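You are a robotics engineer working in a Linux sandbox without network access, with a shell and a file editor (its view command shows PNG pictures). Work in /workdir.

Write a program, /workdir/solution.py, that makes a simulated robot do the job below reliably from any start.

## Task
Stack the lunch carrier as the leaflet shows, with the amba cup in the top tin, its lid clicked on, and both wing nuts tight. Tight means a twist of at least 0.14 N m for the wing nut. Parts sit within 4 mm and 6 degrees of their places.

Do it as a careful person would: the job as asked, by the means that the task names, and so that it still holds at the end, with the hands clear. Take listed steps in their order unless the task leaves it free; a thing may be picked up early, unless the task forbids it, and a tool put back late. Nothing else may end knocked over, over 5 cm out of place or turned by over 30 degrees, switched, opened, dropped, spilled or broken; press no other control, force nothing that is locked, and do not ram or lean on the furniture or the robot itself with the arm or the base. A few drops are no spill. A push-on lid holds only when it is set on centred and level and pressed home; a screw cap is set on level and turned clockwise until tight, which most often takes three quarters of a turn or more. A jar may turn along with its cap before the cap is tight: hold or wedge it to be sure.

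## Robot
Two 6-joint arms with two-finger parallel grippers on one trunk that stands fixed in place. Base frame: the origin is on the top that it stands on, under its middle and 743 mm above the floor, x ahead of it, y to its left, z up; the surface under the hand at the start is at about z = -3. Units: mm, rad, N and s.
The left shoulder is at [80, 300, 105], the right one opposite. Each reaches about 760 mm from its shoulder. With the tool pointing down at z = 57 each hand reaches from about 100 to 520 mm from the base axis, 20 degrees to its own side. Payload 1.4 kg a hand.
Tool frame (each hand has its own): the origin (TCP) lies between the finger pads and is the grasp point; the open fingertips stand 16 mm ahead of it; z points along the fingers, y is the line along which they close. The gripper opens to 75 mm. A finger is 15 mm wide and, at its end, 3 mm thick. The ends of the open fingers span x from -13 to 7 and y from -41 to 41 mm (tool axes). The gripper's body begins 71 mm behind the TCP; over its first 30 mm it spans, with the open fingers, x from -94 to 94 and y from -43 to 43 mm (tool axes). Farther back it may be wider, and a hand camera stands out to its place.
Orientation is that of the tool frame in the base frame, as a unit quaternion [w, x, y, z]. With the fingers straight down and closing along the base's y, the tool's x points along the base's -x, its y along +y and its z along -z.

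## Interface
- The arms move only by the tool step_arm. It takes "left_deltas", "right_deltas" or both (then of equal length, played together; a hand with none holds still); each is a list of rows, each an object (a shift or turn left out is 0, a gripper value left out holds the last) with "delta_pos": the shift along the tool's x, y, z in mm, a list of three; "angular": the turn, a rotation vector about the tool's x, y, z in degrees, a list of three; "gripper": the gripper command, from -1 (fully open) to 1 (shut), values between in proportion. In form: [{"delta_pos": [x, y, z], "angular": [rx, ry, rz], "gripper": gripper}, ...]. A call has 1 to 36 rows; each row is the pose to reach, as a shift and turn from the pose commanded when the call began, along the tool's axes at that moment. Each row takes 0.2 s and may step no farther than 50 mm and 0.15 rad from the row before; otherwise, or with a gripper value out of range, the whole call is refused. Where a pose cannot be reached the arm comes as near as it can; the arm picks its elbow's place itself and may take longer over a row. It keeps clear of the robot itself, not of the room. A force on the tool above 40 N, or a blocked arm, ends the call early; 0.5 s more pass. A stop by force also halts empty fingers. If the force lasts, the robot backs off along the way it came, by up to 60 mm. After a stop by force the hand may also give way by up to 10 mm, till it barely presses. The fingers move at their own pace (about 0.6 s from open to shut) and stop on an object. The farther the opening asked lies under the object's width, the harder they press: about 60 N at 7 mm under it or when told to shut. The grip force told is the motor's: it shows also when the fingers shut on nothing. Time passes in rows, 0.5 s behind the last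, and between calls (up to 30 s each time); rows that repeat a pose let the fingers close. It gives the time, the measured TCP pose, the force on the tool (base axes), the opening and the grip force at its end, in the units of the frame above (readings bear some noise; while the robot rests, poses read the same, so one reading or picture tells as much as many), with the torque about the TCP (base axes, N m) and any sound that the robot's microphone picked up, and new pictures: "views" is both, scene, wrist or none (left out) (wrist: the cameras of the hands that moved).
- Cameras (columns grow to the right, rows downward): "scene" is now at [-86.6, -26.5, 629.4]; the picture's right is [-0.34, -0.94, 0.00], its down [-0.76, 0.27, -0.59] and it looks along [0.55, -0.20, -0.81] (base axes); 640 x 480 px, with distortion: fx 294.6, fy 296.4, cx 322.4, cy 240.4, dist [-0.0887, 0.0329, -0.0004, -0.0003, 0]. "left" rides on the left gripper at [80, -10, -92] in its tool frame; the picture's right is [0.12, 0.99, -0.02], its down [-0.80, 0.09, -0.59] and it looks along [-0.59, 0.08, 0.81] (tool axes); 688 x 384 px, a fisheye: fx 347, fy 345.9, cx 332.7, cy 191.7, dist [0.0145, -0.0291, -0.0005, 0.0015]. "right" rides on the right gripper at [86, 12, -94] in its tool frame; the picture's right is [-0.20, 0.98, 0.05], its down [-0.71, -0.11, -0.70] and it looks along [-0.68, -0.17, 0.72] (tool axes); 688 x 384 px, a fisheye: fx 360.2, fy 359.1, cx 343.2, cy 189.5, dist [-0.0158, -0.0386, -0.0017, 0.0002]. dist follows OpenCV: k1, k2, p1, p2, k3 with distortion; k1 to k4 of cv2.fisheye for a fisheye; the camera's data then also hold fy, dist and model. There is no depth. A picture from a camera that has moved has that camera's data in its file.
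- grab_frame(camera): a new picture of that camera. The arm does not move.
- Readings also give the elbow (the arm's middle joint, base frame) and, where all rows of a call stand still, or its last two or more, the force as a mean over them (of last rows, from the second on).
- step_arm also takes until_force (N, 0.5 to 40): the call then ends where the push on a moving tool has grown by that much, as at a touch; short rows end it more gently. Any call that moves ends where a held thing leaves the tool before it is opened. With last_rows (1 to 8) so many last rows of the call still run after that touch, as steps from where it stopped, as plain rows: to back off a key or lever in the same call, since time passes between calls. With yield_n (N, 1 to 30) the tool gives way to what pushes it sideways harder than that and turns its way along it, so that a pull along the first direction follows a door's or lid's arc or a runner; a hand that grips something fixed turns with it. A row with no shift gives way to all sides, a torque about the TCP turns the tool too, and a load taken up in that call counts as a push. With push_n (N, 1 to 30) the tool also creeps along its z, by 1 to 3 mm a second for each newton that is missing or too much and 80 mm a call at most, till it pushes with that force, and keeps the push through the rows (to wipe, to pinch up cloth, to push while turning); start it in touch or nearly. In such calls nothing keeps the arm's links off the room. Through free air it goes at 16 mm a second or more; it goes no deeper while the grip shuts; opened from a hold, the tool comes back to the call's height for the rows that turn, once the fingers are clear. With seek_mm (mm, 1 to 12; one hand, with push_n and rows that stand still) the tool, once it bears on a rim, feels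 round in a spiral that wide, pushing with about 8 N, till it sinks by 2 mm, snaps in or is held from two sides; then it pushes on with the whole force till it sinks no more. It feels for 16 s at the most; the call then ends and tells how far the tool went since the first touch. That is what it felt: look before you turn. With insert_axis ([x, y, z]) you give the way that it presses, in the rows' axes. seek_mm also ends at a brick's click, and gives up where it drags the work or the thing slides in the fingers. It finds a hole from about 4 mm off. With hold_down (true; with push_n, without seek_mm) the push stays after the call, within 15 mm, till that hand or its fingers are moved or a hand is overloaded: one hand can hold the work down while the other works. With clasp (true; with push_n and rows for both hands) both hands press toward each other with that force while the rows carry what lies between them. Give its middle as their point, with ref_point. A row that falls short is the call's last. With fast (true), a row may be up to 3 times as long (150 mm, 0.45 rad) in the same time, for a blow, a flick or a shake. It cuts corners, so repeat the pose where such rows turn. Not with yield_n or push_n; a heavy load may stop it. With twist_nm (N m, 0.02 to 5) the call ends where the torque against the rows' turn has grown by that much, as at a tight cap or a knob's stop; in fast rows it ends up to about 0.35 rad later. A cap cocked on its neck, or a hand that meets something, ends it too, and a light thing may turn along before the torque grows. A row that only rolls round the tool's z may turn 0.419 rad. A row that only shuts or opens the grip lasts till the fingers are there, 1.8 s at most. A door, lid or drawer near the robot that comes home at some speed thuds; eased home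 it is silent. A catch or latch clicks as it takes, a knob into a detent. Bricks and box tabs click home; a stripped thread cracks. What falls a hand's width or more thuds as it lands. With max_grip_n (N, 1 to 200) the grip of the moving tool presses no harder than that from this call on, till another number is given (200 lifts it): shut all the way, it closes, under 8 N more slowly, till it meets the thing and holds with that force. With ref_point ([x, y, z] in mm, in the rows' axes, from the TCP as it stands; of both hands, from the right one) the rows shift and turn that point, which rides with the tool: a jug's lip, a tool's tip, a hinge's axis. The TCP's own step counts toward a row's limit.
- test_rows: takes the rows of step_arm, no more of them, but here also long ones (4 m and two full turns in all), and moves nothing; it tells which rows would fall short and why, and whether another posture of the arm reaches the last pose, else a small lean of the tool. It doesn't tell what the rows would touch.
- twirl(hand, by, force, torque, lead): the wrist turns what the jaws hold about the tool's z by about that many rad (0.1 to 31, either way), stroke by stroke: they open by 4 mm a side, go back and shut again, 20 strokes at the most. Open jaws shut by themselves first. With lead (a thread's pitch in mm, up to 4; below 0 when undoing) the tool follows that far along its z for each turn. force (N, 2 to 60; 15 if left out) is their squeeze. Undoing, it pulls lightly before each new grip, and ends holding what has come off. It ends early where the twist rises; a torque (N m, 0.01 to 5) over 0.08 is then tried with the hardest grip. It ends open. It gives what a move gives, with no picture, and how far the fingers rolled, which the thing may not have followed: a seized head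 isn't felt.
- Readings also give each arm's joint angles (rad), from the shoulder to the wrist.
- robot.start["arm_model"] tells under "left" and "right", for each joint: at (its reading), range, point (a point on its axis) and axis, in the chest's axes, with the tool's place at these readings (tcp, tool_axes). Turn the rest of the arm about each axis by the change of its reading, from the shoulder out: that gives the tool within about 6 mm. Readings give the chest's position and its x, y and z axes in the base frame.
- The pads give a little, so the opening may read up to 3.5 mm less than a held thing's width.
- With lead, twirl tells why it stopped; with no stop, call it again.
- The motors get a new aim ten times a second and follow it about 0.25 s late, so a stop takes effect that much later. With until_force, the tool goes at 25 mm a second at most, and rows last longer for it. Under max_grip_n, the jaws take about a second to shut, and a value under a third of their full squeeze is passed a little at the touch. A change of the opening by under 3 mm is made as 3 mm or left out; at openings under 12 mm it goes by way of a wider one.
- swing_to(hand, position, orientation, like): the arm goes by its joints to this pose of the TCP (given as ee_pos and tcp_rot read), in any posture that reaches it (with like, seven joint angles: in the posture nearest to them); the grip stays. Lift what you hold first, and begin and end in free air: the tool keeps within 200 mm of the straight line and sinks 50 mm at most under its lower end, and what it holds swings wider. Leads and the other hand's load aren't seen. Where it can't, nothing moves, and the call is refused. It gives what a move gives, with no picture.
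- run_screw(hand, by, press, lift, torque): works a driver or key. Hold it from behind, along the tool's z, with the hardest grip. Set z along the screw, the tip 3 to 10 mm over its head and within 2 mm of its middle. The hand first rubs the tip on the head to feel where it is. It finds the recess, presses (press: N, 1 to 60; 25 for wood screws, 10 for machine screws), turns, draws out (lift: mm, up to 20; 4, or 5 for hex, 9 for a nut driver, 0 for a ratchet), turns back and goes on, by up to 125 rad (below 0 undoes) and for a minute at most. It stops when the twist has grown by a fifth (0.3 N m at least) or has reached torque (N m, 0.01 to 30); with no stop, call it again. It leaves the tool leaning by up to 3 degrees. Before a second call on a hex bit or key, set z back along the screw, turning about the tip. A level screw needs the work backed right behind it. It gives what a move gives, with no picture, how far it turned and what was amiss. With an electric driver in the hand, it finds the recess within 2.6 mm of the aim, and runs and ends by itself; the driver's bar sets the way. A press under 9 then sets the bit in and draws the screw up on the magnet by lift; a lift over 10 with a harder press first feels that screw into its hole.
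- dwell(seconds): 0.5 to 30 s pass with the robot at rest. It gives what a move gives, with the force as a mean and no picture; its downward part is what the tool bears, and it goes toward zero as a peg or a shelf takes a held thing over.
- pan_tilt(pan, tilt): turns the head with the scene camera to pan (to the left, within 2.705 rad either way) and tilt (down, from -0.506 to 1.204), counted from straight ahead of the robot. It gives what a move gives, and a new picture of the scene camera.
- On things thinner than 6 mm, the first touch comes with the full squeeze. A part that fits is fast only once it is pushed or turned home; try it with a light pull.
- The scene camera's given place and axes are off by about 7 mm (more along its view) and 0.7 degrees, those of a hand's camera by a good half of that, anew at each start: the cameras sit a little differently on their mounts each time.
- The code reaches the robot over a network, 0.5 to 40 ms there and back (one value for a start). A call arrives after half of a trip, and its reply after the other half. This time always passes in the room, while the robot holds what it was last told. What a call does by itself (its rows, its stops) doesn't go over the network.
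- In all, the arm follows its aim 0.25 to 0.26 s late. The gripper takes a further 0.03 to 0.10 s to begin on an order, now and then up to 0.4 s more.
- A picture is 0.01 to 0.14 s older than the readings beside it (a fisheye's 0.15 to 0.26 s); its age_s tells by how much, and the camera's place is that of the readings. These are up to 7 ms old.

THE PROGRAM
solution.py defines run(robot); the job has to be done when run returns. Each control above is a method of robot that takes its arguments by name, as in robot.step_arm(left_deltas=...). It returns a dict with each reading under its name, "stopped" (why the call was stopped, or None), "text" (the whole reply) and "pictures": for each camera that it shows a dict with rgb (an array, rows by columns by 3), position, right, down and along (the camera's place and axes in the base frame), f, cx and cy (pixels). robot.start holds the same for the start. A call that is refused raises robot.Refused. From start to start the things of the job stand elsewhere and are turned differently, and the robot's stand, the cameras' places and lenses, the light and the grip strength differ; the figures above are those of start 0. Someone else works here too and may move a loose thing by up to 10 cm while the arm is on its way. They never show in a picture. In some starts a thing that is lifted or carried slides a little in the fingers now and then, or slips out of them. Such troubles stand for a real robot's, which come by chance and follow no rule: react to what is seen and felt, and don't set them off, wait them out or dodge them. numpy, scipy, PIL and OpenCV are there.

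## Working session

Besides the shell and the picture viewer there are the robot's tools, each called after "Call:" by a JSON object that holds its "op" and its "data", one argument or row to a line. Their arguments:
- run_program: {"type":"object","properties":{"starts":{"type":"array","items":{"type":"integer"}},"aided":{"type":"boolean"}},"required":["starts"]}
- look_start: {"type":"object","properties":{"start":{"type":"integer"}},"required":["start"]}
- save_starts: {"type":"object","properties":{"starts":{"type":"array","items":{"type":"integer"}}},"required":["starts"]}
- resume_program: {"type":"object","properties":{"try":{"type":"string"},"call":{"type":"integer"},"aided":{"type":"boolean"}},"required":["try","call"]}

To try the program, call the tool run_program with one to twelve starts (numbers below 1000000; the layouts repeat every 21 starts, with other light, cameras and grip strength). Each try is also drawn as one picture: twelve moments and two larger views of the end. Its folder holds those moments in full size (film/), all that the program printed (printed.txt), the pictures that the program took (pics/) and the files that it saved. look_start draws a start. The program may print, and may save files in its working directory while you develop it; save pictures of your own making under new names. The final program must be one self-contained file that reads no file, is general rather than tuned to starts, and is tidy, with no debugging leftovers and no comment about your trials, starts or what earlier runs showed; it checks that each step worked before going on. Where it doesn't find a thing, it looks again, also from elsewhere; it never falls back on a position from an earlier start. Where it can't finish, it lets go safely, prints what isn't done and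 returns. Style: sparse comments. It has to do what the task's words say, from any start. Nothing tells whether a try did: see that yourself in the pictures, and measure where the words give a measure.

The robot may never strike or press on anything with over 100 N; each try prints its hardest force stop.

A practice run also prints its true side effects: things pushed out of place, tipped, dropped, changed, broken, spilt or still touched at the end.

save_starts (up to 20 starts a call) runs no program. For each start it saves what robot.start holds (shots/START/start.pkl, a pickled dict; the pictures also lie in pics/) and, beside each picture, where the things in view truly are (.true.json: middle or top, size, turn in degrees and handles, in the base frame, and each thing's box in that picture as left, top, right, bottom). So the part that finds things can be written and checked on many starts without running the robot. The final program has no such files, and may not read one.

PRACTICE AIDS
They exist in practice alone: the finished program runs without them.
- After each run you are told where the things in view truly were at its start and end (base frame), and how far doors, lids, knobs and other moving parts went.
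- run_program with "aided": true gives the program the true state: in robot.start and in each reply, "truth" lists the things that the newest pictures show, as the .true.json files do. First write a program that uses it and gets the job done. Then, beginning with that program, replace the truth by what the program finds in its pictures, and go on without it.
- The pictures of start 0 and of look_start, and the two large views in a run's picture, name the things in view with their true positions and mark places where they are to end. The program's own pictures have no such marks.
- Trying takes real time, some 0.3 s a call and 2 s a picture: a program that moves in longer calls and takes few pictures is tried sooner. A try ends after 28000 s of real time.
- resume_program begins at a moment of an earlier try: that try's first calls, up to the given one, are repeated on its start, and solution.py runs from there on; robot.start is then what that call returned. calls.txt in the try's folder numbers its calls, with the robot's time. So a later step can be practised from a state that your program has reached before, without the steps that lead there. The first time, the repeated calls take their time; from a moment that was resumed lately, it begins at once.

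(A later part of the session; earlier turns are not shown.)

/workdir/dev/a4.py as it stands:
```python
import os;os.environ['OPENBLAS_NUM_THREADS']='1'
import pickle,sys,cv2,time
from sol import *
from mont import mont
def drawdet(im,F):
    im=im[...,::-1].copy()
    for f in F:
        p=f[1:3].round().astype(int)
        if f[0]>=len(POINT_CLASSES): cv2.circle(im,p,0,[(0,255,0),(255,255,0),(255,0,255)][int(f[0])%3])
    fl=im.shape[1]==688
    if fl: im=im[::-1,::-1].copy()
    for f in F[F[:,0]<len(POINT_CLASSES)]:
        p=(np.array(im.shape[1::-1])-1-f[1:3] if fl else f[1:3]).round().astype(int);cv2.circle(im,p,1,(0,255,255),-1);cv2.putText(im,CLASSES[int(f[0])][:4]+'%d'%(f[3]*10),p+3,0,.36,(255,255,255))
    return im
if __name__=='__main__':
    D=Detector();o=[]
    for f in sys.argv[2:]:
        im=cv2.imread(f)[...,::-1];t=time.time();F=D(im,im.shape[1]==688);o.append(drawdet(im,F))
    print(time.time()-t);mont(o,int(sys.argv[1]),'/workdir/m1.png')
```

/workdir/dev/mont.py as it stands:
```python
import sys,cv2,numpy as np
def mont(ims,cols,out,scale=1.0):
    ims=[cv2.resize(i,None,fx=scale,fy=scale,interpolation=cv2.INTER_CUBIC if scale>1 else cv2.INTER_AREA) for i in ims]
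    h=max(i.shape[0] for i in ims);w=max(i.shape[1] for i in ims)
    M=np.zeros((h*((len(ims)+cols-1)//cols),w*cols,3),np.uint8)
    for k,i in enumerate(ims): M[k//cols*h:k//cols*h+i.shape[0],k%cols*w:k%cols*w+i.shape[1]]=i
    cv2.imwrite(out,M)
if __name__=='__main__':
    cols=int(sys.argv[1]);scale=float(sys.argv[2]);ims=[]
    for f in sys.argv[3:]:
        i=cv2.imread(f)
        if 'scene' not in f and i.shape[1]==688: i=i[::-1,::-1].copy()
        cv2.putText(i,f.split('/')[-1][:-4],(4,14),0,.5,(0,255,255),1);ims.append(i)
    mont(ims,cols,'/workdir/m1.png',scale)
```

```bash
cd /workdir; cat src/2_vision.py | cut -c1-200; cat dev/train.py; cat dev/go_train.sh; cat dev/e8.py
```

```text
# Cameras and the detector

TINS = ("red", "green", "blue", "cream")
POINT_CLASSES = TINS + ("ear", "tip", "foot", "frame", "knob", "eye", "gripend", "grip", "cup", "cap", "well",
                        "nut", "wing", "hub", "finger", "block", "corner")
CLASSES = POINT_CLASSES + ("rim", "rod", "plate", "cuprim", "capedge", "board")


class Lens:
    def __init__(self, picture):
        self.focal = np.array([picture["f"], picture["fy"]])
        self.centre = np.array([picture["cx"], picture["cy"]])
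        self.dist = picture["dist"]
        self.fisheye = picture["model"] == "fisheye"
        self.size = np.array(picture["rgb"].shape[1::-1])

    def pixel(self, p):
        k = self.dist
        if self.fisheye:
            r = norm(p[..., :2]) + 1e-9
            angle = np.arctan2(r, p[..., 2])
            u = np.minimum(angle, 1.3) ** 2
            flat = p[..., :2] * (angle * np.polyval([*k[3::-1], 1], u) / r)[..., None]
        else:
            x, y = np.moveaxis(p[..., :2] / np.maximum(p[..., 2:], 1e-3), -1, 0)
            u = np.minimum(x * x + y * y, 4)
            g = np.polyval([k[4], k[1], k[0], 1], u)
            flat = np.stack([x * g + 2 * k[2] * x * y + k[3] * (u + 2 * x * x),
                             y * g + 2 * k[3] * x * y + k[2] * (u + 2 * y * y)], -1)
        return flat * self.focal + self.centre

    def ray(self, pixel):
        flat = (pixel - self.centre) / self.focal
        for _ in range(12):
            r = norm(flat)[..., None] + 1e-9
            angle = r if self.fisheye else np.arctan(r)
            ray = np.concatenate([flat * np.sin(angle) / r, np.cos(angle)], -1)
            flat = flat + (pixel - self.pixel(ray)) / self.focal
        return ray

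    def shows(self, p, border=0):
        pixel = self.pixel(p)
        return (p[..., 2] > 0.53 * norm(p)) & ((pixel > border) & (pixel < self.size - border)).all(-1)


def camera_pose(picture):
    u, _, v = np.linalg.svd(np.stack([picture["right"], picture["down"], picture["along"]], 1))
    return pose(picture["position"], u @ v)


class Detector:
    """A small U-Net that marks the parts' key points and outlines."""
    DOWNWARD, UPWARD = (1, 2, 2, 2, 1), (1, 1, 2)

    def __init__(self):
        data, self.layers = lzma.decompress(base64.b85decode("".join(WEIGHTS.split()))), []
        while data:
            rows, columns = map(int, np.frombuffer(data, "<u2", 2))
            step, bias = np.frombuffer(data, "<f2", 2 * columns, 4).astype(np.float32).reshape(2, -1)
            codes = np.frombuffer(data, np.int8, rows * columns, 4 + 4 * columns).reshape(rows, columns)
            self.layers.append((codes * step, bias))
            data = data[4 + (4 + rows) * columns:]

    @staticmethod
    def dense(x, layer):
        return (x.reshape(-1, x.shape[-1]) @ layer[0] + layer[1]).reshape(*x.shape[:-1], -1)

    @staticmethod
    def residual(x, layer):
        h, w, c = x.shape
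        flat = np.pad(x, ((1, 2), (1, 1), (0, 0))).reshape(-1, c)
        out = sum(flat[k // 3 * (w + 2) + k % 3:][:h * (w + 2)] @ layer[0][k * c:k * c + c] for k in range(9))
        return np.maximum(x + out.reshape(h, w + 2, c)[:, :w] + layer[1], 0)

    def features(self, rgb):
        x = 2 * np.sqrt(np.pad(rgb, ((0, -rgb.shape[0] % 32), (0, -rgb.shape[1] % 32), (0, 0)))
                        / np.float32(rgb.mean() + 5)) - 2
        x = np.lib.stride_tricks.sliding_window_view(np.pad(x, ((1, 1), (1, 1), (0, 0)), "edge"), (4, 4, 3))
        x = x[::2, ::2].reshape(len(x) // 2 + 1, -1, 48)
        layers, skips = iter(self.layers), []
        for level, depth in enumerate(self.DOWNWARD):
            if level:
                h, w, c = x.shape
                x = x.reshape(h // 2, 2, w // 2, -1).swapaxes(1, 2).reshape(h // 2, w // 2, -1)
            x = np.maximum(self.dense(x, next(layers)), 0)
            for _ in range(depth):
                x = self.residual(x, next(layers))
            skips.append(x)
        for skip, depth in zip(skips[-2::-1], self.UPWARD):
            x = self.dense(x, next(layers)).reshape(*x.shape[:2], 2, -1).swapaxes(1, 2).reshape(skip.shape)
            x = np.maximum(x + skip, 0)
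            for _ in range(depth):
                x = self.residual(x, next(layers))
        return np.maximum(self.dense(x, next(layers)), 0)

    def __call__(self, rgb, upside_down):
        """Rows of class, column, row, score and spread in pixels."""
        features = self.features(rgb[::-1, ::-1] if upside_down else rgb)
        heat = 1 / (1 + np.exp(-np.clip(self.dense(features, self.layers[-2]), -20, 20)))
        row, column, kind = np.nonzero(heat > 0.15)
        if not len(row):
            return np.zeros((0, 5))
        vote = self.dense(features[row, column], self.layers[-1]).reshape(len(row), -1, 3)[np.arange(len(row)), kind]
        pixel = np.c_[column, row] * 4 + 1.5 + 3 * vote[:, :2]
        if upside_down:
            pixel = np.array(rgb.shape[1::-1]) - 1 - pixel
        score, spread = heat[row, column, kind], np.exp(vote[:, 2])
        votes = np.c_[kind, pixel, score, spread]
        on_curve = kind >= len(POINT_CLASSES)
        found = [*votes[on_curve & (score > 0.5) & (norm(vote[:, :2]) < 0.6)]]
        free, family = ~on_curve, np.maximum(kind, len(TINS) - 1)
        peaks = np.nonzero(free & (score > 0.25) & (score == maximum_filter(heat, (3, 3, 1))[row, column, kind]))[0]
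        for i in peaks[np.argsort(-score[peaks])]:
            if free[i]:
                near = free & (family == family[i]) & (norm(pixel - pixel[i]) < 2.5 + 1.5 * spread[i])
                centre = np.average(pixel[near], 0, (score[near] / spread[near]) ** 2)
                found.append([kind[i], *centre, score[i], spread[i]])
                free &= ~near
        return np.reshape(found, (-1, 5))

import os;os.environ['OPENBLAS_NUM_THREADS']='1'
import sys,glob,pickle,time,cv2,multiprocessing as mp
from net import *
from scipy.spatial import cKDTree
cv2.setNumThreads(1)
WD=float(os.environ.get("WD",.2));EVERY=float(os.environ.get("EVERY",240))
MH=int(os.environ.get('MH',1));OW=float(os.environ.get('OW',1))
BN=int(os.environ.get('BN',0));HL=float(os.environ.get('HL',1));MB=8 if BN else 4
N=192;n=N//4;CELL=np.stack(np.meshgrid(np.arange(n),np.arange(n)),-1).reshape(-1,2)*4+1.5
PW=np.array([1.5,1.5,1.5,1.5,1.5,2,1,1.5,2,2,1,1,2,2,2,2.5,1.5,2.5,.25,.5,.3])
def targets(K,C):
    t=np.zeros((n*n,NO),F4);w=np.ones((n*n,NO),F4);w[:,NP:]=.3;O=[np.zeros((0,5))]
    K=K[(K[:,3]>.1)&(K[:,1:3]>-25).all(1)&(K[:,1:3]<N+25).all(1)]
    for c in np.unique(K[:,0]).astype(int):
        k=K[K[:,0]==c];sg=np.clip(.12*k[:,4],2.2,7);v=k[:,None,1:3]-CELL;d=np.sqrt((v*v).sum(-1));pos=(k[:,3]>.35)&(k[:,1:3]>-1).all(1)&(k[:,1:3]<N).all(1)
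        if (~pos).any(): w[(d[~pos]<np.where(k[:,3]==.25,np.maximum(k[:,4],8),2.6*sg)[~pos,None]).any(0),c]=0
        if pos.any():
            v,d,sg=v[pos],d[pos],sg[pos];i=d.argmin(0);a=np.arange(n*n);dd=d[i,a];s=sg[i];t[:,c]=np.exp(-np.maximum(dd-1.2,0)**2/2/s**2);m=dd<2.5*s;w[m,c]=(2.2/s[m])**1.3
            j=np.nonzero(dd<np.maximum(4.2,1.2*s))[0];O.append(np.c_[j,np.full(len(j),c),v[i[j],j],1.6/np.maximum(np.bincount(i[j])[i[j]],3)])
    if len(C)>1:
        ins=((C[:,1:3]>-40)&(C[:,1:3]<N+40)).all(1);j=np.nonzero((C[:-1,4]>0)&(C[:-1,0]==C[1:,0])&(ins[:-1]|ins[1:])&(C[:-1,3]+C[1:,3]>0))[0]
        for c in np.unique(C[j,0]).astype(int):
            i=j[C[j,0]==c];a=C[i,1:3];e=C[i+1,1:3]-a;L=np.linalg.norm(e,axis=1)+1e-6;m=np.minimum(L//2+1,40).astype(int);r=np.repeat(np.arange(len(i)),m)
            P=a[r]+e[r]*((np.arange(len(r))-np.repeat(np.cumsum(m)-m,m)+.5)/m[r])[:,None];d,q=cKDTree(P).query(CELL,distance_upper_bound=7);x=np.nonzero(d<7)[0];q=q[x];u=(e/L[:,None])[r[q]]
            v=P[q]-CELL[x];al=(v*u).sum(1);v-=u*np.clip(al,-1.2,1.2)[:,None];d=np.linalg.norm(v,axis=1);good=(C[i,3]+C[i+1,3]==2)[r[q]]
            t[x,NP+c]=np.exp(-np.maximum(d-1,0)**2/2/1.9**2);w[x[~good],NP+c]=0;g=good&(d<3.3);O.append(np.c_[x[g],np.full(g.sum(),NP+c),v[g],np.full(g.sum(),.05)])
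    return t,w,np.concatenate(O)
class Feed:
    def __init__(s,seed,real):
        s.rng=np.random.default_rng(seed);s.real=real;s.buf=[];s.t=0;z=s.rng.normal(size=(600,600,3)).astype(F4);s.noise=[]
        for b in(.01,.5,.8,1.2):
            for mono in(0,.6,1.5):
                x=cv2.GaussianBlur(z+mono*z[::-1,::-1,:1],(0,0),b);s.noise.append(x/x.std())
    def fill(s):
        rng=s.rng;U=rng.uniform
        if time.time()>s.t: s.files=[glob.glob('/tmp/data/%s/*.lab'%d) for d in('syn','real')];s.t=time.time()+120
        real=len(s.files[1])>0 and rng.random()<s.real;f=s.files[int(real)];f=f[rng.integers(len(f))]
        try: K,C=pickle.load(open(f,'rb'));im=np.load(f[:-3]+'npy')
        except Exception: return
        H,W=im.shape[:2];mean=im[::4,::4].mean();vis=K[(K[:,3]>.35)&(K[:,1:3]>0).all(1)&(K[:,1:3]<[W,H]).all(1)]
        for _ in range(3):
            if len(vis) and rng.random()<.85: p=PW[vis[:,0].astype(int)]*np.clip(vis[:,4]/8,.6,2);c=vis[rng.choice(len(vis),p=p/p.sum()),1:3]+U(-75,75,2)
            else: c=U(0,1,2)*[W,H]
            c=np.clip(c,70,[W-70,H-70]);z=np.exp(U(-.25,.25));a=(np.pi if W==688 else 0)+(rng.normal()*.2 if rng.random()<.75 or W==640 else U(0,6.3))
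            A=z*np.array([[np.cos(a),-np.sin(a)],[np.sin(a),np.cos(a)]])*[rng.choice([-1,1]),1]
            if rng.random()<.3: A=np.diag([rng.choice([-1.,1]),-1 if W==688 else 1]);z=1
            b=(N-1)/2-A@c
            if z==1: b=b.round()
            x=cv2.warpAffine(im,np.c_[A,b],(N,N),flags=cv2.INTER_CUBIC).astype(F4);q=.5 if real else 1
            sat=U(1-.4*q,1.2);x=cv2.transform(x/F4(mean),((sat*np.eye(3)+(1-sat)/3+rng.normal(size=(3,3))*.015)*np.exp(rng.normal(size=(3,1))*.045)).astype(F4))
            x=cv2.pow(np.maximum(x,0),float(np.exp(rng.normal()*.16*q)));x*=cv2.resize(np.exp(rng.normal(size=(5,5))*U(0,.14*q)).astype(F4),(N,N),interpolation=cv2.INTER_CUBIC)[...,None]
            m=mean*np.exp(rng.normal()*.2*q);hz=U(0,.12*q);x=(x*F4(1-hz)+F4(hz))*F4(m)
            if not real or rng.random()<.4: x=cv2.GaussianBlur(x,(0,0),U(.25,1.2*q+.1))
            if not real or rng.random()<.5: i,j=rng.integers(400,size=2);x+=s.noise[rng.integers(12)][i:i+N,j:j+N]*F4(U(.6,2.3)**2*q)
            if rng.random()<.5*q: x+=(x-cv2.GaussianBlur(x,(0,0),U(.8,1.8)))*F4(U(0,1))
            x=np.clip(x,0,255).astype(np.uint8);k=K.copy();k[:,1:3]=K[:,1:3]@A.T+b;k[:,4]*=z;cc=C.copy();cc[:,1:3]=C[:,1:3]@A.T+b
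            s.buf.append((x,m*np.exp(rng.normal()*.08),k,cc))
    def get(s):
        while len(s.buf)<200: s.fill()
        x,m,k,c=s.buf.pop(s.rng.integers(len(s.buf)));return (2*np.sqrt(x.astype(F4)/F4(m+5))-2,*targets(k,c))
def ns(g):
    x=g/(np.linalg.norm(g)+1e-9);tr=x.shape[0]>x.shape[1]
    if tr: x=x.T
    for _ in range(5): a=x@x.T;x=3.4445*x+(-4.775*a+2.0315*a@a)@x
    return x.T if tr else x
def quantise(flat,levels):
    """-> integer codes and one step per column"""
    out={}
    for nm,w in views(flat).items():
        st=(np.sqrt((w[:-1]**2).mean(0))/(levels*(1 if w.size>9000 else 4))+1e-5).astype(np.float16);out[nm]=(np.clip(np.round(w[:-1]/st),-127,127),st)
    return out
def work(i,arrs,name,secs,lr0,real,t0,levels):
    flat,mom,var=[np.frombuffer(a,F4) for a in arrs];loc=flat.copy();net=Net(loc,BN);feed=Feed([i,int(t0)],real);g=np.zeros(SIZE,F4);D=views(g);W=views(flat);M=views(mom);V=views(var);acc=np.zeros(8);step=0;last=time.time();gn=None
    while (x:=(time.time()-t0)/secs)<1:
        loc[:]=flat;g[:]=0;B=2 if x<.15 else 4 if x<.75 else 6
        if levels:
            for nm,(q,st) in quantise(loc,levels).items(): net.W[nm][:-1]=q*st
        for _ in range(B*4//MB):
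            im,t,w,O=zip(*[feed.get() for _ in range(MB)]);o=net.forward(np.stack(im));t=np.concatenate(t);w=np.concatenate(w);O=np.concatenate([a+[k*n*n,0,0,0,0] for k,a in enumerate(O)])
            p=1/(1+np.exp(-np.clip(o,-20,20)));e=p-t;dh=w*e*(np.abs(e)+.08)*F4(2.5);cell,cls=O[:,0].astype(int),O[:,1].astype(int);y=net.offsets(cell,cls)
            er=y[:,:2]*3-O[:,2:4];r=np.sqrt((er*er).sum(1)+.02);b=np.exp(np.clip(y[:,2],-3,3));ww=O[:,4]/np.clip(b,.35,3)**.5
            do=np.c_[ww[:,None]*er/r[:,None]*1.5,O[:,4]*np.clip(1-r/b,-4,1)*.4];net.backward(dh,cell,cls,(OW*do).astype(F4),D);pt=cls<NP;l=w*e*e
            acc+=[l[:,:NP].sum(),(w*t*t)[:,:NP].sum(),l[:,NP:].sum(),(w*t*t)[:,NP:].sum(),(r*O[:,4])[pt].sum(),O[pt,4].sum(),r[~pt].sum(),(~pt).sum()]
        step+=1;g/=B;nr=np.linalg.norm(g);gn=nr if gn is None else .97*gn+.03*min(nr,3*gn);g*=min(1,1.5*gn/nr)/gn;lr=lr0*min(1,step/100,(1-x)/.7+.01);mom*=.93;mom+=.07*g;var*=.99;var+=.01*g*g
        for nm,w in W.items():
            ad=M[nm]/(np.sqrt(V[nm]/(1-.99**(2*step)))+1e-8)
            if MH or nm not in('heat','off'): ad[:-1]=ns(.93*M[nm][:-1]+.07*D[nm][:-1])*(.2*max(w.shape)**.5)
            w[:-1]*=1-lr*(WD if nm not in("heat","off","h") else WD/5);ad[-1]*=2 if BN else .5;ad*=HL if nm in('heat','off','h') else 1;w-=F4(lr)*ad
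        if i==0 and time.time()>last+EVERY: last=time.time();print('%.2f step %d heat %.3f curve %.3f pt %.2f cv %.2f'%(x,step,*(acc[::2]/acc[1::2])),flush=True);acc[:]=0;np.save('/workdir/nets/'+name+'_raw',flat);np.save('/workdir/nets/'+name,net.folded() if BN else flat)
    if i==0: np.save('/workdir/nets/'+name+'_raw',flat);np.save('/workdir/nets/'+name,net.folded() if BN else flat)
if __name__=='__main__':
    name,start,secs,lr,real,procs=sys.argv[1:7];levels=float(sys.argv[7]) if len(sys.argv)>7 else 0
    arrs=[mp.RawArray('f',SIZE) for _ in range(3)];flat=np.frombuffer(arrs[0],F4)
    if start=='-': init(flat)
    else: flat[:]=np.load('/workdir/nets/%s.npy'%start)
    P=[mp.Process(target=work,args=(i,arrs,name,float(secs),float(lr),float(real),time.time(),levels)) for i in range(int(procs))]
    [p.start() for p in P];[p.join() for p in P]
#!/bin/bash
cd /workdir/dev; WD=${WD:-.3} OW=${OW:-2} EVERY=${EVERY:-600} nohup nice -n 10 python3 train.py "$@" > /workdir/train_$1.log 2>&1 &
from h import *
@guarded
def run(robot):
    S.oracle=os.path.exists('/tmp/data/ORACLE');job=begin(robot);w=job.world
    job.survey()
    for text,name,action in job.steps():
        S.focus=(name,'frame');S.trouble=0;job.persist(name,action);checkpoint(job);log('DONE',text,true(name),true('frame'));print('%s%d%s'%(name[:2],S.tap.n,'!'*S.trouble),end=' ')
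    job.recover()
```

```bash
cd /workdir/dev; cat h.py; cat label.py; cat guide.py; cat replay.py
```

```text
"""Dev harness: taps the robot, traces the job, compares with the truth."""
import os;os.environ['OPENBLAS_NUM_THREADS']='1'
import sys,pickle,time,functools,traceback,types
import sol
from sol import *
np.set_printoptions(precision=1,suppress=True,linewidth=190)
NAMES={'red stew tin':'red','green dolma tin':'green','blue rice tin':'blue','cream salad tin':'cream','carrier frame':'frame','steel carrier lid':'lid','carrier handle':'handle','amba cup':'cup','yellow cup lid':'cap','wing nut':'nut','peg block':'block','lunch carrier leaflet':'board'}
MID={'frame':110.35,'lid':15,'handle':25.5,'cup':13.5,'cap':4.7,'nut':9.2,'second nut':9.2,'block':16,**dict.fromkeys(TINS,23)}
class S: trouble=0;oracle=0;inner=0;tap=None;job=None;depth=0;out=None;t0=time.time()
def log(*a):
    if S.out is None: S.out=open('trace.txt','w')
    print('%4d %6.1f'%(S.tap.n,S.tap.t),'.'*S.depth+' '.join(map(str,a)).replace('\n',''),file=S.out,flush=True)
class Tap:
    def __init__(s,robot):
        s.r=robot;s.start=robot.start;s.Refused=robot.Refused;s.n=0;s.t=0;s.truth=[];s.all={};S.tap=s;s.run=os.path.basename(os.getcwd())
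        os.makedirs('/tmp/data/logs',exist_ok=True);s.f=open('/tmp/data/logs/%s.pkl'%s.run,'wb');s.take('start',{},robot.start)
    def dump(s,*e): pickle.dump(e,s.f);s.f.flush()
    def take(s,name,kw,r):
        import cv2
        s.t=r.get('t',s.t)
        if r.get('pictures'):
            s.truth=r.get('truth') or [];s.all.update({NAMES[t['name']]:t for t in s.truth if t['name'] in NAMES})
        e=dict(r);e['pictures']={c:{**p,'rgb':cv2.imencode('.png',p['rgb'],[cv2.IMWRITE_PNG_COMPRESSION,1])[1]} for c,p in (r.get('pictures') or {}).items()}
        s.dump('call',name,kw,e);return r
    def __getattr__(s,name):
        def f(**kw):
            s.n+=1
            if s.n>int(open("/tmp/data/LIMIT").read()) or os.path.exists('/tmp/data/STOP'): raise SystemError('call limit')
            try: r=getattr(s.r,name)(**kw)
            except s.Refused as e: log('REFUSED',name,e);raise
            s.take(name,kw,r)
            extra=[l for l in r['text'].split('\n') if l and not l.startswith(('t:','left_','right_','chest','head','pics/','picture','left joints allow','right joints allow'))] if name!='grab_frame' else []
            if r.get('stopped') or extra: log('!',name,r.get('stopped') or '',' | '.join(extra)[:260])
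            return r
        return f
def err(world,name):
    c=[t for t in S.tap.truth if NAMES.get(t['name'])==name.split()[-1]]
    if not c or name not in world.parent: return None
    T=world.pose(name);p=apply(T,MID[name]*world.scale*UP);t=min(c,key=lambda t:norm(p-t['centre']))
    return np.r_[p-t['centre'],0 if name in('cup','cap','lid') else wrap(np.degrees(bearing(T[:3,0]))-t['yaw'],180)]
def errs(world,names=None): return ' '.join('%s%s'%(n,err(world,n)) for n in names or world.parent if err(world,n) is not None)
def true(name):
    return [(t['centre'],t['yaw'],t['tilt']) for t in S.tap.truth if NAMES.get(t['name'])==name.split()[-1]]
def short(a):
    if isinstance(a,np.ndarray):
        if a.shape==(4,4): return 'T%s/%d'%(a[:3,3].round(),np.degrees(bearing(a[:3,0])))
        return str(a) if a.size<=6 else 'A%s'%(a.shape,)
    if isinstance(a,dict): return '{}'
    if isinstance(a,(tuple,list)): return '('+','.join(map(short,a))+')'
    return '%.3g'%a if isinstance(a,float) else 'fn' if callable(a) else str(a)[:40]
def traced(cls,name):
    f=getattr(cls,name)
    @functools.wraps(f)
    def g(self,*a,**k):
        log(name,*map(short,a),*['%s=%s'%(x,short(v)) for x,v in k.items()]);S.depth+=1
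        try: r=f(self,*a,**k)
        except Trouble as e:
            if not hasattr(e,'told'): e.told=1;S.trouble+=1;log('TROUBLE',e)
            raise
        finally: S.depth-=1
        if r is not None and not isinstance(r,dict): log(' ->',short(r))
        return r
    setattr(cls,name,g)
DESIGN={'frame':(156,120,220.7),'red':(157,112,46),'handle':(157,96,51),'lid':(112,112,30),'block':(110,44,22)}
def oracle(w,truth):
    rows=[];nuts=[t for t in truth if t['name']=='wing nut'];pairs=[(NAMES[t['name']],t) for t in truth if NAMES.get(t['name']) in PARTS and t['name']!='wing nut']
    d=lambda n,t:norm(apply(w.pose(n),9*UP)-t['centre']) if n in w.parent else 60
    if len(nuts)==2: pairs+=min([list(zip(NUTS,o)) for o in(nuts,nuts[::-1])],key=lambda z:sum(d(*a) for a in z))
    elif nuts: pairs+=[min([(n,nuts[0]) for n in NUTS],key=lambda a:d(*a))]
    for n,t in pairs:
        y=np.radians(t['yaw'])
        if n not in w.parent or w.parent[n]=='table' and(norm(apply(w.pose(n),MID[n]*w.scale*UP)-t['centre'])>20 or n not in('cup','cap','lid') and abs(wrap(bearing(w.pose(n)[:3,0])-y,2*np.pi if n in NUTS else np.pi))>.3):
            w.lay(n,t['centre'],y,5,.1)
            if t['foot_top_z'][0]>w.table+5 or n=='block': w.doubt(n,spread((0,0,10),0))
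    def f(x):
        o=[]
        for n,t in pairs:
            T=w.pose(n,x);k=x[:,w.slot['scale']];o+=[T[:,:3,3]+T[:,:3,2]*MID[n]*k-t['centre']]
            if n not in('cup','cap','lid'): o+=[wrap(np.degrees(bearing(T[:,:3,0]))-t['yaw'],180)[:,None]]
            if n in DESIGN: o+=[(k*DESIGN[n]-t['size']).mean(-1,keepdims=True)]
            if t['tilt']==0: o+=[np.degrees(T[:,:2,2])]
        return np.hstack(o)
    if not pairs: return
    for it in range(2):
        e=f(np.vstack([w.x,w.x+1e-5*np.eye(len(w.x))]));J=((e[1:]-e[0])/1e-5).T;x0=w.x.copy()
        for j,e0 in zip(J,e[0]):
            r=e0+j@(w.x-x0);Pj=w.cov@j;v=j@Pj
            if v>.12 or abs(r)>.65: w.x=w.x-Pj*r/(v+.1);w.cov=w.cov-np.outer(Pj,Pj)/(v+.1)
        bad=[n for n,t in pairs if np.abs(err(w,n)).max()>1.1]
        if not bad or it: break
        for n in bad: w.doubt(n,spread(1.5,.02))
_see=World.see
def see(self,camera,picture,*a,**k):
    S.inner+=1
    if S.oracle: oracle(self,S.tap.truth)
    r=_see(self,camera,picture,*a,**k);S.inner-=1
    S.tap.dump('see',camera,dict(camera=self.camera(camera),poses={n:self.pose(n) for n in [*self.parent,*SIDE]},parent=dict(self.parent),scale=self.scale,table=self.table,seen=r))
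    focus=[n for n in self.parent if n in getattr(S,'focus',()) or self.parent[n] in SIDE]
    log('see',camera,' '.join('%s:%.1f'%(n[:5],v) for n,v in r.items() if v>.2),'|',errs(self,focus) if focus else '')
    if S.oracle: r={n:max(v,1.6*(err(self,n) is not None)) for n,v in r.items()}
    return r
World.see=see
def op(name):
    f=getattr(World,name)
    def g(self,*a):
        if S.tap and not S.inner: S.tap.dump('op',name,() if name=='read' else a)
        if S.tap and S.inner==1 and not S.oracle and name in('doubt','lay') and sys._getframe(1).f_code.co_name in('reconsider','discover'): log('JUMP',a[0],a[1][:2] if name=='lay' else '')
        S.inner+=1
        try: return f(self,*a)
        finally: S.inner-=1
    setattr(World,name,g)
for n in 'read attach thread settle doubt forget lay put'.split(): op(n)
_sup=World.supposing
@contextmanager
def supposing(self):
    S.inner+=1
    with _sup(self): yield
    S.inner-=1
World.supposing=supposing
QUIET={'hover','rise','misgivings','at_hand','crowding','approach','seat','holds','check_hold','lift_for','take_scores','strokes','heard','site_worth','park','park_both','upright','entry','seat_scores','opening','upright_frame','goal','guides','offsets','grip_scores','nearest_turn','note','sag','send','follow','past_slack','look','bring'}
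for cls in (Job,Rig):
    for c in cls.__mro__[:-1]:
        for n,f in list(vars(c).items()):
            if isinstance(f,types.FunctionType) and n not in QUIET and not n.startswith('_'): traced(c,n)
def checkpoint(job):
    os.makedirs('/tmp/data/ckpt',exist_ok=True);r,d=job.rig.robot,job.world.detect;job.rig.robot=job.world.detect=None
    pickle.dump(job,open('/tmp/data/ckpt/%s_%d.pkl'%(S.tap.run.replace('_start','.'),S.tap.n),'wb'));job.rig.robot,job.world.detect=r,d;log('CHECKPOINT')
def fresh(job,tap):
    class R: start=pickle.load(open('/workdir/shots/0/start.pkl','rb'))
    new=Job(R)
    for a,b in((job,new),(job.rig,new.rig),(job.space,new.space),(job.world,new.world)):
        for k,v in vars(b).items(): vars(a).setdefault(k,v)
    job.space.widen()
def begin(robot,resume=None):
    tap=Tap(robot)
    if resume:
        job=pickle.load(open('/tmp/data/ckpt/%s.pkl'%resume,'rb'));job.rig.robot=tap;job.world.detect=Detector();fresh(job,tap);tap.n=int(resume.split('_')[1]);tap.dump('n',tap.n);tap.dump('cmd',job.rig.command)
    else: job=Job(tap)
    S.job=job;return job
def guarded(f):
    def run(robot):
        try: f(robot)
        except Exception: print(*[l for l in traceback.format_exc().split("\n") if l and not l.startswith("    ")][-4:],sep="\n")
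        print('calls',S.tap.n,'cpu %.0f real %.0f'%(time.process_time(),time.time()-S.t0))
    return run
"""label.py RUN... -> /tmp/data/real"""
from snap import *
from replay import Cache
import geo
def statics(Z):
    o={}
    for s in Z:
        for t in s['truth'] or []:
            if t['name'] in('peg block','lunch carrier leaflet'): o[NAMES[t['name']]]=t
        s['static']=dict(o)
def make(sh,found):
    s=refit(sh,found);cam=sh['cam'];lens=s.lens[cam];lens.fish=lens.fisheye;lens.f=lens.focal;C=s.camera(cam);TH=[];names=[]
    for n in s.parent:
        if n!='block': TH.append(geo.Thing(n,geo.build(n.split()[-1]),s.pose(n),s.scale))
    for h in SIDE:
        q=read_joints(h,sh['reply']);TH+=[geo.Thing(h,geo.hand_model(s.gap[h],MOUNT[h],h==cam),s.pose(h)),geo.Thing('arm',geo.arm_model(h,q),np.eye(4))]
    for n,t in sh['static'].items():
        T=pose(t['centre'],rot(2,np.radians(t['yaw'])));a,b,c=np.array(t['size'])/2
        if n=='block': TH.append(geo.Thing(n,([geo.box((-a,-b,-c),(a,b,c),'x')],[('block',[k*.8*a,0,0],[[k*x*a,0,0] for x in(.95,.76,.58)],24) for k in(1,-1)],[]),T))
        else: TH.append(geo.Thing(n,([geo.Hull([[x,y+d,z] for x in(-a,a) for y,z in((0,0),(1.18*c,2*c)) for d in(0,3)],'x')],[],[('board',np.linspace([-a,-.3,.5],[a,-.3,.5],100),3)]),T@pose((0,-b,-c))))
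    owner,label,place,outline=s.model();pix,jac,zoom,ahead=s.project(cam,owner,place,s.x);sig=np.sqrt(((jac@s.cov)*jac).sum((1,2)))
    K,Cv=geo.labels(TH,lens,C,tuple(lens.size[::-1]));ins=ahead&(pix>0).all(1)&(pix<lens.size).all(1)
    q={n:np.median(sig[ins&(owner==n)]/np.maximum(zoom[ins&(owner==n)],1)) for n in set(owner[ins].tolist())}
    sure={n:q[n]<1.3 and(n in s.listed or s.seen.get(n,0)>1 or n==cam) for n in q}
    for k in K:
        if CLASSES[int(k[0])]=='block':
            if cam!='scene' and s.score<3: k[3]=.25
            continue
        m=np.nonzero((label==k[0])&(outline<0))[0];i=m[norm(pix[m]-k[1:3]).argmin()]
        if k[3]>.1 and not(sure.get(owner[i]) and sig[i]<2*max(zoom[i],1)): k[3]=.25;k[4]=max(k[4],3*sig[i]+8)
    for c in range(5):
        m=Cv[:,0]==c;j=np.nonzero((label==21+c)&ahead)[0]
        if m.any() and len(j):
            ok=np.array([sure.get(o,False) for o in owner[j[cKDTree(pix[j]).query(Cv[m,1:3])[1]]]]);Cv[m,3]*=ok|(np.arange(m.sum())%2==0)
    if cam!='scene': m=Cv[:,0]==5;Cv[m,3]*=np.arange(m.sum())%2
    s.q=q;s.sure=sure;vis=[n for n in q if n in PARTS and n!='block']
    listed=[NAMES[t['name']] for t in sh['truth'] if NAMES.get(t['name']) in PARTS and t['name']!='peg block']
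    s.good=max([t['tilt'] for t in sh['truth'] if t['name']=='carrier frame']+[0])<15 and len(listed)<=len(s.listed-{'block'}) and (s.score>1.5 or not vis) and 'board' in sh['static']
    return K,Cv,s
def prepare(run,until=1e9):
    global MOUNT
    Z=shots(run)
    if int(run.split('.')[0])>=30:
        from replay import replay
        for sh,(n,job,e,seen) in zip(Z+[None],replay(run,until,oracle=1)):
            w=job.world;assert n==sh['n'];sh['own']=dict(sh);sh.update(camera=w.camera(sh['cam']),poses={k:w.pose(k) for k in [*w.parent,*SIDE]},parent=dict(w.parent),scale=w.scale,table=w.table)
    statics(Z);r=next(events(run))[3];MOUNT={h:inv(fk(h,read_joints(h,r)))@camera_pose(r['pictures'][h]) for h in SIDE};return Z,Cache(run)
def draw(im,K,Cv,z=1):
    im=cv2.resize((255*(im/255)**.75).astype(np.uint8),None,fx=z,fy=z,interpolation=cv2.INTER_CUBIC);P=lambda u:(((u+.5)*z-.5)*16).astype(int)
    for c in Cv[Cv[:,3]>0][::2]: cv2.circle(im,P(c[1:3]),6,(0,255,0),-1,cv2.LINE_AA,4)
    for k in K[K[:,3]>.1]: cv2.circle(im,P(k[1:3]),28,(255,0,0) if k[3]>.35 else (0,0,255),1,cv2.LINE_AA,4)
    return im
if __name__=='__main__':
  for run in sys.argv[1:]:
    Z,D=prepare(run);last={};n=bad=0;tag=os.path.basename(path(run))[:-4].replace('_start','.')
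    for f in glob.glob('/tmp/data/real/%s_*'%tag): os.remove(f)
    for sh in Z:
        cam=sh['cam'];V=inv(sh['camera']);key=np.concatenate([apply(V@sh['poses'].get(k,np.eye(4)),np.eye(3)*(12 if k in NUTS else 40)).ravel() for k in PARTS])
        old=last.setdefault(cam,[])
        if old and np.abs(np.array(old)-key).max(1).min()<(60 if cam=='scene' else 9): continue
        try: K,Cv,s=make(sh,D.get(sh['n'],cam,sh['pic']))
        except Exception as e: bad+=1;continue
        if not s.good: bad+=1;continue
        old.append(key);f='/tmp/data/real/%s_%d'%(tag,sh['n']);np.save(f+'.npy',dec(sh['pic'])['rgb']);pickle.dump((K,Cv),open(f+'.lab','wb'));n+=1
    D.save();print(run,len(Z),'kept',n,'bad',bad,flush=True)
"""guide.py RUNS: unaided replay against the oracle replay: error of the guides' offsets at the first three attempts of each insertion"""
from replay import *
import re
def marks(run):
    T=open(glob.glob('/workdir/runs/%s/trace.txt'%os.path.basename(path(run))[:-4])[0],errors='ignore');M={}
    for l in T:
        m=re.match(r' *(\d+) +\S+ \.*(insert|align) (second nut|\w+)',l)
        if m: name=m[3];k=0 if m[2]=='insert' else k+1;on=m[2]=='align'
        m=re.match(r' *(\d+) +\S+ \.*slide.*mm=3',l)
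        if m and on:
            on=0
            if k<=2: M[int(m[1])]=name,k
    return M
def offs(run,M,oracle):
    o={}
    for n,job,e,seen in replay(run,max(M)+1,oracle):
        if n in M and M[n][0] in job.world.parent: name=M[n][0];o[n]=job.offsets(name,job.goal(name))[np.argsort(apply(job.world.pose(name),job.guides(name))[:,1])]
    return o
def errors(run,until=1e9):
    M=marks(run);f='/tmp/data/det/%s_guides.pkl'%run
    if not os.path.exists(f):
        o={}
        for n,job,e,seen in replay(run,max(M)+1,1):
            if n in M: name=M[n][0];o[n]=job.offsets(name,job.goal(name))[np.argsort(apply(job.world.pose(name),job.guides(name))[:,1])]
        pickle.dump(o,open(f,'wb'))
    M={n:v for n,v in M.items() if n<until};T=pickle.load(open(f,'rb'));return [(n,*M[n],v-T[n]) for n,v in offs(run,M,0).items()]
if __name__=='__main__':
  for run in sys.argv[1:]:
    print(run,' '.join('%s@%d %s'%(name[:2],n,'/'.join('%.1f'%v for v in norm(d[:,:2]))) for n,name,k,d in errors(run) if k==1),flush=True)
"""Re-runs the filter over a logged run. replay(run, until, oracle) yields (n, world, event)."""
from logs import *
import h,types,hashlib
from h import S
TAG=hashlib.md5(WEIGHTS.encode()).hexdigest()[:6]
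class Cache:
    def __init__(s,run):
        s.f='/tmp/data/det/%s_%s.pkl'%(os.path.basename(path(run))[:-4],TAG);s.d=pickle.load(open(s.f,'rb')) if os.path.exists(s.f) else {};s.D=Detector();s.new=0
    def get(s,n,cam,pic):
        if n not in s.d: s.d[n]=s.D(dec(pic)['rgb'],cam!='scene').astype(np.float32);s.new+=1
        return s.d[n].astype(float)
    def save(s):
        if s.new: pickle.dump(s.d,open(s.f,'wb'));s.new=0
def replay(run,until=1e9,oracle=0,out=os.devnull):
    tap=S.tap=types.SimpleNamespace(n=-1,t=0,truth=[],dump=lambda *a:None);S.out=open(out,'w');S.oracle=oracle;C=Cache(run);S.inner=0
    try:
        for e in events(run):
            if e[0]=='call':
                if tap.n>=until: break
                tap.n+=1;r=e[3];tap.t=r.get('t',0)
                if r['pictures']: tap.truth=r.get('truth') or []
                if tap.n==0:
                    job=Job(types.SimpleNamespace(start={**r,'pictures':{c:dec(p) for c,p in r['pictures'].items()}}));w=job.world
                    w.detect=lambda *a:C.get(tap.n,e[1],r['pictures'][e[1]])
            elif e[0]=='op':
                try: getattr(w,e[1])(*((r,) if e[1]=='read' else e[2]))
                except KeyError: pass
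            elif e[0]=='see':
                seen=w.see(e[1],r['pictures'][e[1]])
                P=e[2]['poses'];d=lambda a,b:min(norm((w.pose(a)-P[b])[:3,3]),60) if a in w.parent and b in P else 60
                if d(*NUTS)+d(*NUTS[::-1])<sum(d(n,n) for n in NUTS)-20:
                    a,b=NUTS;i=np.arange(len(w.x));i[w.slot[a]],i[w.slot[b]]=i[w.slot[b]].copy(),i[w.slot[a]].copy();w.x=w.x[i];w.cov=w.cov[i][:,i]
                    for D in('parent','local'): setattr(w,D,{{a:b,b:a}.get(k,k):v for k,v in getattr(w,D).items()})
                if tap.n in(4,14): job.space.find_board();job.space.widen()
                yield tap.n,job,e,seen
    finally: C.save()
def at(run,n,oracle=1):
    for _,job,_,_ in replay(run,n,oracle): pass
    return job
```

```bash
cd /workdir/dev; cat att.py; python3 att.py 030; cat rele.py; cat build.py; cat /tmp/data/label30.log
```

```text
"""att.py RUN: attempts per insertion"""
import sys,glob,re
for f in sorted(glob.glob('/workdir/runs/%03d_start*/trace.txt'%int(sys.argv[1]))):
    o=[]
    for l in open(f,errors='ignore'):
        m=re.match(r' *(\d+) +\S+ \.*(insert|align|feel_round|stroke|tighten) (\w\w)',l)
        if m:
            if m[2] in('insert','tighten'): o.append([m[3] if m[2]=='insert' else 'T',0,0])
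            elif o: o[-1][2 if m[2]=='feel_round' else 1]+=1
    print(f.split('start')[1].split('/')[0],' '.join('%s%d%s'%(n,a,'f'*(a==b)) for n,a,b in o))
43 re1 gr3f bl2f cr2f cu1 ca1 li0f li2f ha1 nu6f nu1 T27 se3 T26
44 re2f gr1f bl1 cr2f cu1 ca1 li2f ha2f nu1f T25 se6 se6f se1f T25
46 re1 gr1f bl1f cr1 cu1 ca1 li1 ha1 nu1 T27 se1f T26
48 re1 gr2 bl1f cr1f cu1 ca1 li1 ha2f nu2f T29 se1 T30
50 re1f gr6f gr3f bl6f bl2 bl3 cr1 cu1 ca1 li1f ha4
51 re2f gr6f gr1 bl6f bl1 cr1 cu1 ca1 li2 ha0f ha1f
53 re1 gr6f gr1 bl6f bl4 cr6f cr2 cu1 ca1 li1 ha1f nu1f T23 se2f T22
54 re1 gr1f bl2 cr2 cu1 ca2 li1 ha1 nu1f T24 se1 T25
55 re1 gr1 bl5 cr1 cu1 ca1 li1f ha6f nu1f T24 se1f T25
57 re1 gr1f bl6f bl1 cr3 cu1 ca1 li1 ha2f nu1f T31 se3 T1 T1 T1 T1 T1 T1 T2 T1
"""rele.py RUN: per insertion, the error of part against frame at each attempt, and how well holder/helper saw it"""
import sys,glob,re,numpy as np
for f in sorted(glob.glob('/workdir/runs/%03d_start*/trace.txt'%int(sys.argv[1]))):
    o=[];name=None;seen={}
    for l in open(f,errors='ignore'):
        m=re.match(r' *(\d+) +\S+ \.*insert (second nut|\w+) (\w+)',l)
        if m: name,hand=m[2],m[3];new=1
        m=re.search(r'see (left|right) (.*)\|(.*)',l)
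        if m and name:
            s=re.search(name[:5]+r':(\S+)',m[2]);seen[m[1]==hand]=s[1] if s else '0';E={a.strip():np.array(b.split(),float) for a,b in re.findall(r'([a-z ]+)\[(.*?)\]',m[3])}
        if name and re.search('slide.*mm=3',l) and name in E and 'frame' in E and new and name[:2] in sys.argv[2:]:
            d=E[name]-E['frame'];o.append('%s@%s %.1f,%.1f,%.0f/%.1f (%s %s)'%(name[:2],l.split()[0],*d,seen.get(True),seen.get(False)));new=0
    print(f.split('start')[1].split('/')[0],' | '.join(o))
"""build.py NET LEVELS -> dev/sol.py (all modules + weights)"""
import sys,glob,lzma,base64,os,numpy as np
sys.path.insert(0,'/workdir/dev')
def blob(name,levels):
    from train import quantise,views
    flat=np.load('/workdir/nets/%s.npy'%name);W=views(flat);b=b''
    for nm,(q,st) in quantise(flat,levels).items(): b+=np.array(q.shape,'<u2').tobytes()+st.astype('<f2').tobytes()+W[nm][-1].astype('<f2').tobytes()+q.astype(np.int8).tobytes()
    t=base64.b85encode(lzma.compress(b,filters=[dict(id=lzma.FILTER_LZMA2,preset=9,lc=0,lp=0,pb=0)])).decode()
    open('/workdir/dev/weights.txt','w').write('\n'.join(t[i:i+120] for i in range(0,len(t),120)))
if len(sys.argv)>2: blob(sys.argv[1],float(sys.argv[2]))
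s='\n'.join(open(f).read() for f in sorted(glob.glob('/workdir/src/*.py')))+'\n# The detector\'s layers: rounded weights, packed with lzma and written in base 85\nWEIGHTS = """\n'+open('/workdir/dev/weights.txt').read()+'\n"""\n'
open('/workdir/dev/sol.py','w').write(s);print(len(s))
030.50 1201 kept 479 bad 26
```

```bash
cd /workdir/dev; sed -e "s/o.append('%s@%s %.1f,%.1f,%.0f\/%.1f (%s %s)'%(name\[:2\],l.split()\[0\],\*d,/o.append('%s@%s %s %.1f,%.1f,%.0f\/%.1f f%.1f (%s %s)'%(name[:2],l.split()[0],hand[0],*d,E['frame'][3],/" -i rele.py; python3 rele.py 30 re gr bl cr | cut -c1-420; cat view.py
```

```text
43 re@90 r -0.7,1.6,-1/1.0 f-1.4 (3.0 2.0) | gr@155 l -0.4,0.4,-1/-1.9 f-0.3 (2.5 1.4) | bl@260 r 2.2,0.9,-0/-1.9 f-0.2 (1.8 2.9) | cr@340 r -0.1,1.3,1/0.1 f0.6 (2.7 1.1)
44 re@87 l -1.3,0.1,0/1.8 f-0.6 (2.0 3.0) | gr@179 l 1.9,-1.4,-0/-0.2 f0.3 (2.6 0.4) | bl@241 l -0.1,-1.8,0/0.1 f-0.5 (2.9 1.8) | cr@302 l -1.4,-0.2,1/-0.9 f1.1 (3.1 2.6)
46 re@167 l 2.7,-0.5,-0/-2.5 f1.3 (2.9 3.0) | gr@243 l 2.5,-0.1,-0/-1.6 f0.7 (2.5 2.2) | bl@310 l -0.2,-1.1,1/-0.6 f1.2 (2.8 2.3) | cr@373 l 0.2,0.0,1/-0.7 f1.1 (2.8 3.6)
48 re@74 l 0.7,-1.8,0/-0.4 f0.5 (2.8 2.3) | gr@140 l -0.5,-1.2,-1/-2.2 f-0.3 (2.4 1.5) | bl@332 l 1.7,-1.4,-0/-1.0 f0.3 (2.7 2.3) | cr@395 l 0.5,-1.1,0/-1.1 f0.3 (3.0 2.4)
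50 re@109 l 2.5,-0.3,-0/-1.8 f-0.5 (2.9 3.0) | gr@192 l 0.8,-0.7,0/-2.9 f-0.5 (2.6 1.4) | gr@316 l -7.9,6.7,2/-4.2 f1.4 (2.4 2.6) | bl@431 r 0.4,1.3,-0/2.0 f-0.1 (2.8 1.5) | bl@770 r 1.2,12.7,0/6.4 f0.3 (2.0 0) | bl@880 l 1.8,-1.1,-0/-1.8 f-1.1 (3.0 1.4) | cr@969 l 0.1,-0.9,2/1.0 f-0.5 (2.2 3.2)
51 re@73 l 2.7,0.5,-1/-4.7 f1.2 (2.8 2.3) | gr@171 l 1.7,0.2,-1/-1.2 f-0.9 (2.6 1.4) | gr@314 l -0.2,-0.8,-1/-1.0 f0.3 (2.4 2.2) | bl@376 l 1.9,-0.5,-1/-1.4 f-0.3 (2.9 1.2) | bl@535 l 3.3,0.6,-1/-1.8 f0.3 (2.8 0) | cr@592 r 0.5,1.5,-0/0.2 f-1.1 (2.6 2.4)
53 re@54 r -0.5,0.1,1/0.1 f-0.3 (2.9 2.3) | gr@116 r 1.8,0.4,-0/2.9 f-0.7 (2.6 1.9) | gr@263 r -0.8,0.5,2/-0.2 f-0.3 (2.6 2.4) | bl@325 l 2.0,-1.0,0/-2.0 f-0.4 (2.9 2.6) | bl@458 r 0.3,0.7,0/1.8 f-0.8 (2.9 1.2) | cr@572 l -0.2,-1.3,0/-2.4 f0.9 (2.9 1.9) | cr@723 r 0.0,1.9,-0/1.3 f-1.0 (2.9 2.3)
54 re@75 l 0.7,0.9,-0/-2.2 f0.7 (2.8 2.5) | gr@148 l -0.4,-0.2,-1/-1.0 f-0.1 (2.7 2.0) | bl@208 l 2.0,-0.7,-1/-2.1 f0.6 (3.1 1.1) | cr@297 l -1.2,0.0,-1/-1.0 f1.4 (2.9 2.4)
55 re@75 r -1.0,0.4,0/1.1 f-0.9 (2.9 2.5) | gr@143 l -1.2,-0.1,0/-0.2 f-0.2 (2.4 2.0) | bl@206 l 1.5,-1.1,-1/-2.0 f0.3 (3.0 1.8) | cr@328 l -1.0,-0.3,1/-0.9 f0.1 (3.0 3.4)
57 re@88 r -1.1,2.6,0/-1.0 f2.3 (2.5 1.6) | gr@172 l -2.0,0.0,0/-1.0 f-0.1 (2.6 1.5) | bl@237 r 2.8,1.2,-1/2.7 f0.9 (3.0 1.8) | bl@402 r -0.4,0.8,0/-0.4 f0.5 (2.6 2.6) | cr@459 l 0.9,-3.0,-0/-0.7 f0.8 (3.0 2.0)
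"""view.py RUN COLS MODE(m model,d detections,- none; z = zoom on centre) calls..."""
from logs import *
from mont import mont
from a4 import drawdet
Z=shots(sys.argv[1]);mode=sys.argv[3];D=Detector();o=[]
want=[]
for a in sys.argv[4:]:
    if ':' in a: a=[int(x) for x in a.split(':')];want+=[s for s in Z if a[0]<=s['n']<=a[1]][::a[2] if len(a)>2 else 1]
    else: want+=[min(Z,key=lambda s:abs(s['n']-int(a)))]
for s in want:
    p=dec(s['pic']);im=p['rgb'].copy();L=Lens(p);fl=s['cam']!='scene';V=inv(s['camera']);z=2 if 'z' in mode else 1
    im=drawdet(im,D(im,fl) if 'd' in mode else np.zeros((0,5)));im=cv2.resize(im,None,fx=z,fy=z,interpolation=cv2.INTER_CUBIC)
    im=(255*(im/255)**.75).astype(np.uint8)
    def px(P):
        u=L.pixel(P);return (((L.size-1-u if fl else u)+.5)*z-.5)
    if 'm' in mode:
        for n,T in s['poses'].items():
            if n in SIDE: g=s['reply'][n+'_finger_gap'];M=np.array([(1,k*(g/2+1.3),15.5) for k in(1,-1)]);lines=[]
            else: M=np.array([q for _,q in PARTS[n].marks])*s['scale'];lines=PARTS[n].lines
            P=apply(V@T,M)
            for u in px(P[L.shows(P)]): cv2.circle(im,(u*16).astype(int),32,(0,0,255),1,cv2.LINE_AA,4)
            for _,l in lines:
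                P=apply(V@T,l[::2]*s['scale'])
                for u in px(P[L.shows(P)]): cv2.circle(im,(u*16).astype(int),6,(0,255,0),-1,cv2.LINE_AA,4)
    if z>1:
        H,W=p['rgb'].shape[:2];c=np.array([W,H]);foc=os.environ.get('F');foc=foc or next((n for n,q in s['parent'].items() if q in SIDE),s['cam'] if fl else None)
        if foc in s['poses']: c=px(apply(V@s['poses'][foc],[0,0,10.]))
        x,y=np.clip(c-[W/2,H/2],0,[W,H]).astype(int);im=im[y:y+H,x:x+W]
        if 'c' in mode: im=im[:,(W-344)//2:(W+344)//2]
    im=np.ascontiguousarray(im);cv2.putText(im,'%d %s'%(s['n'],s['cam']),(4,16),0,.55,(0,255,255));o.append(im)
mont(o,int(sys.argv[2]),'/workdir/m1.png')
```

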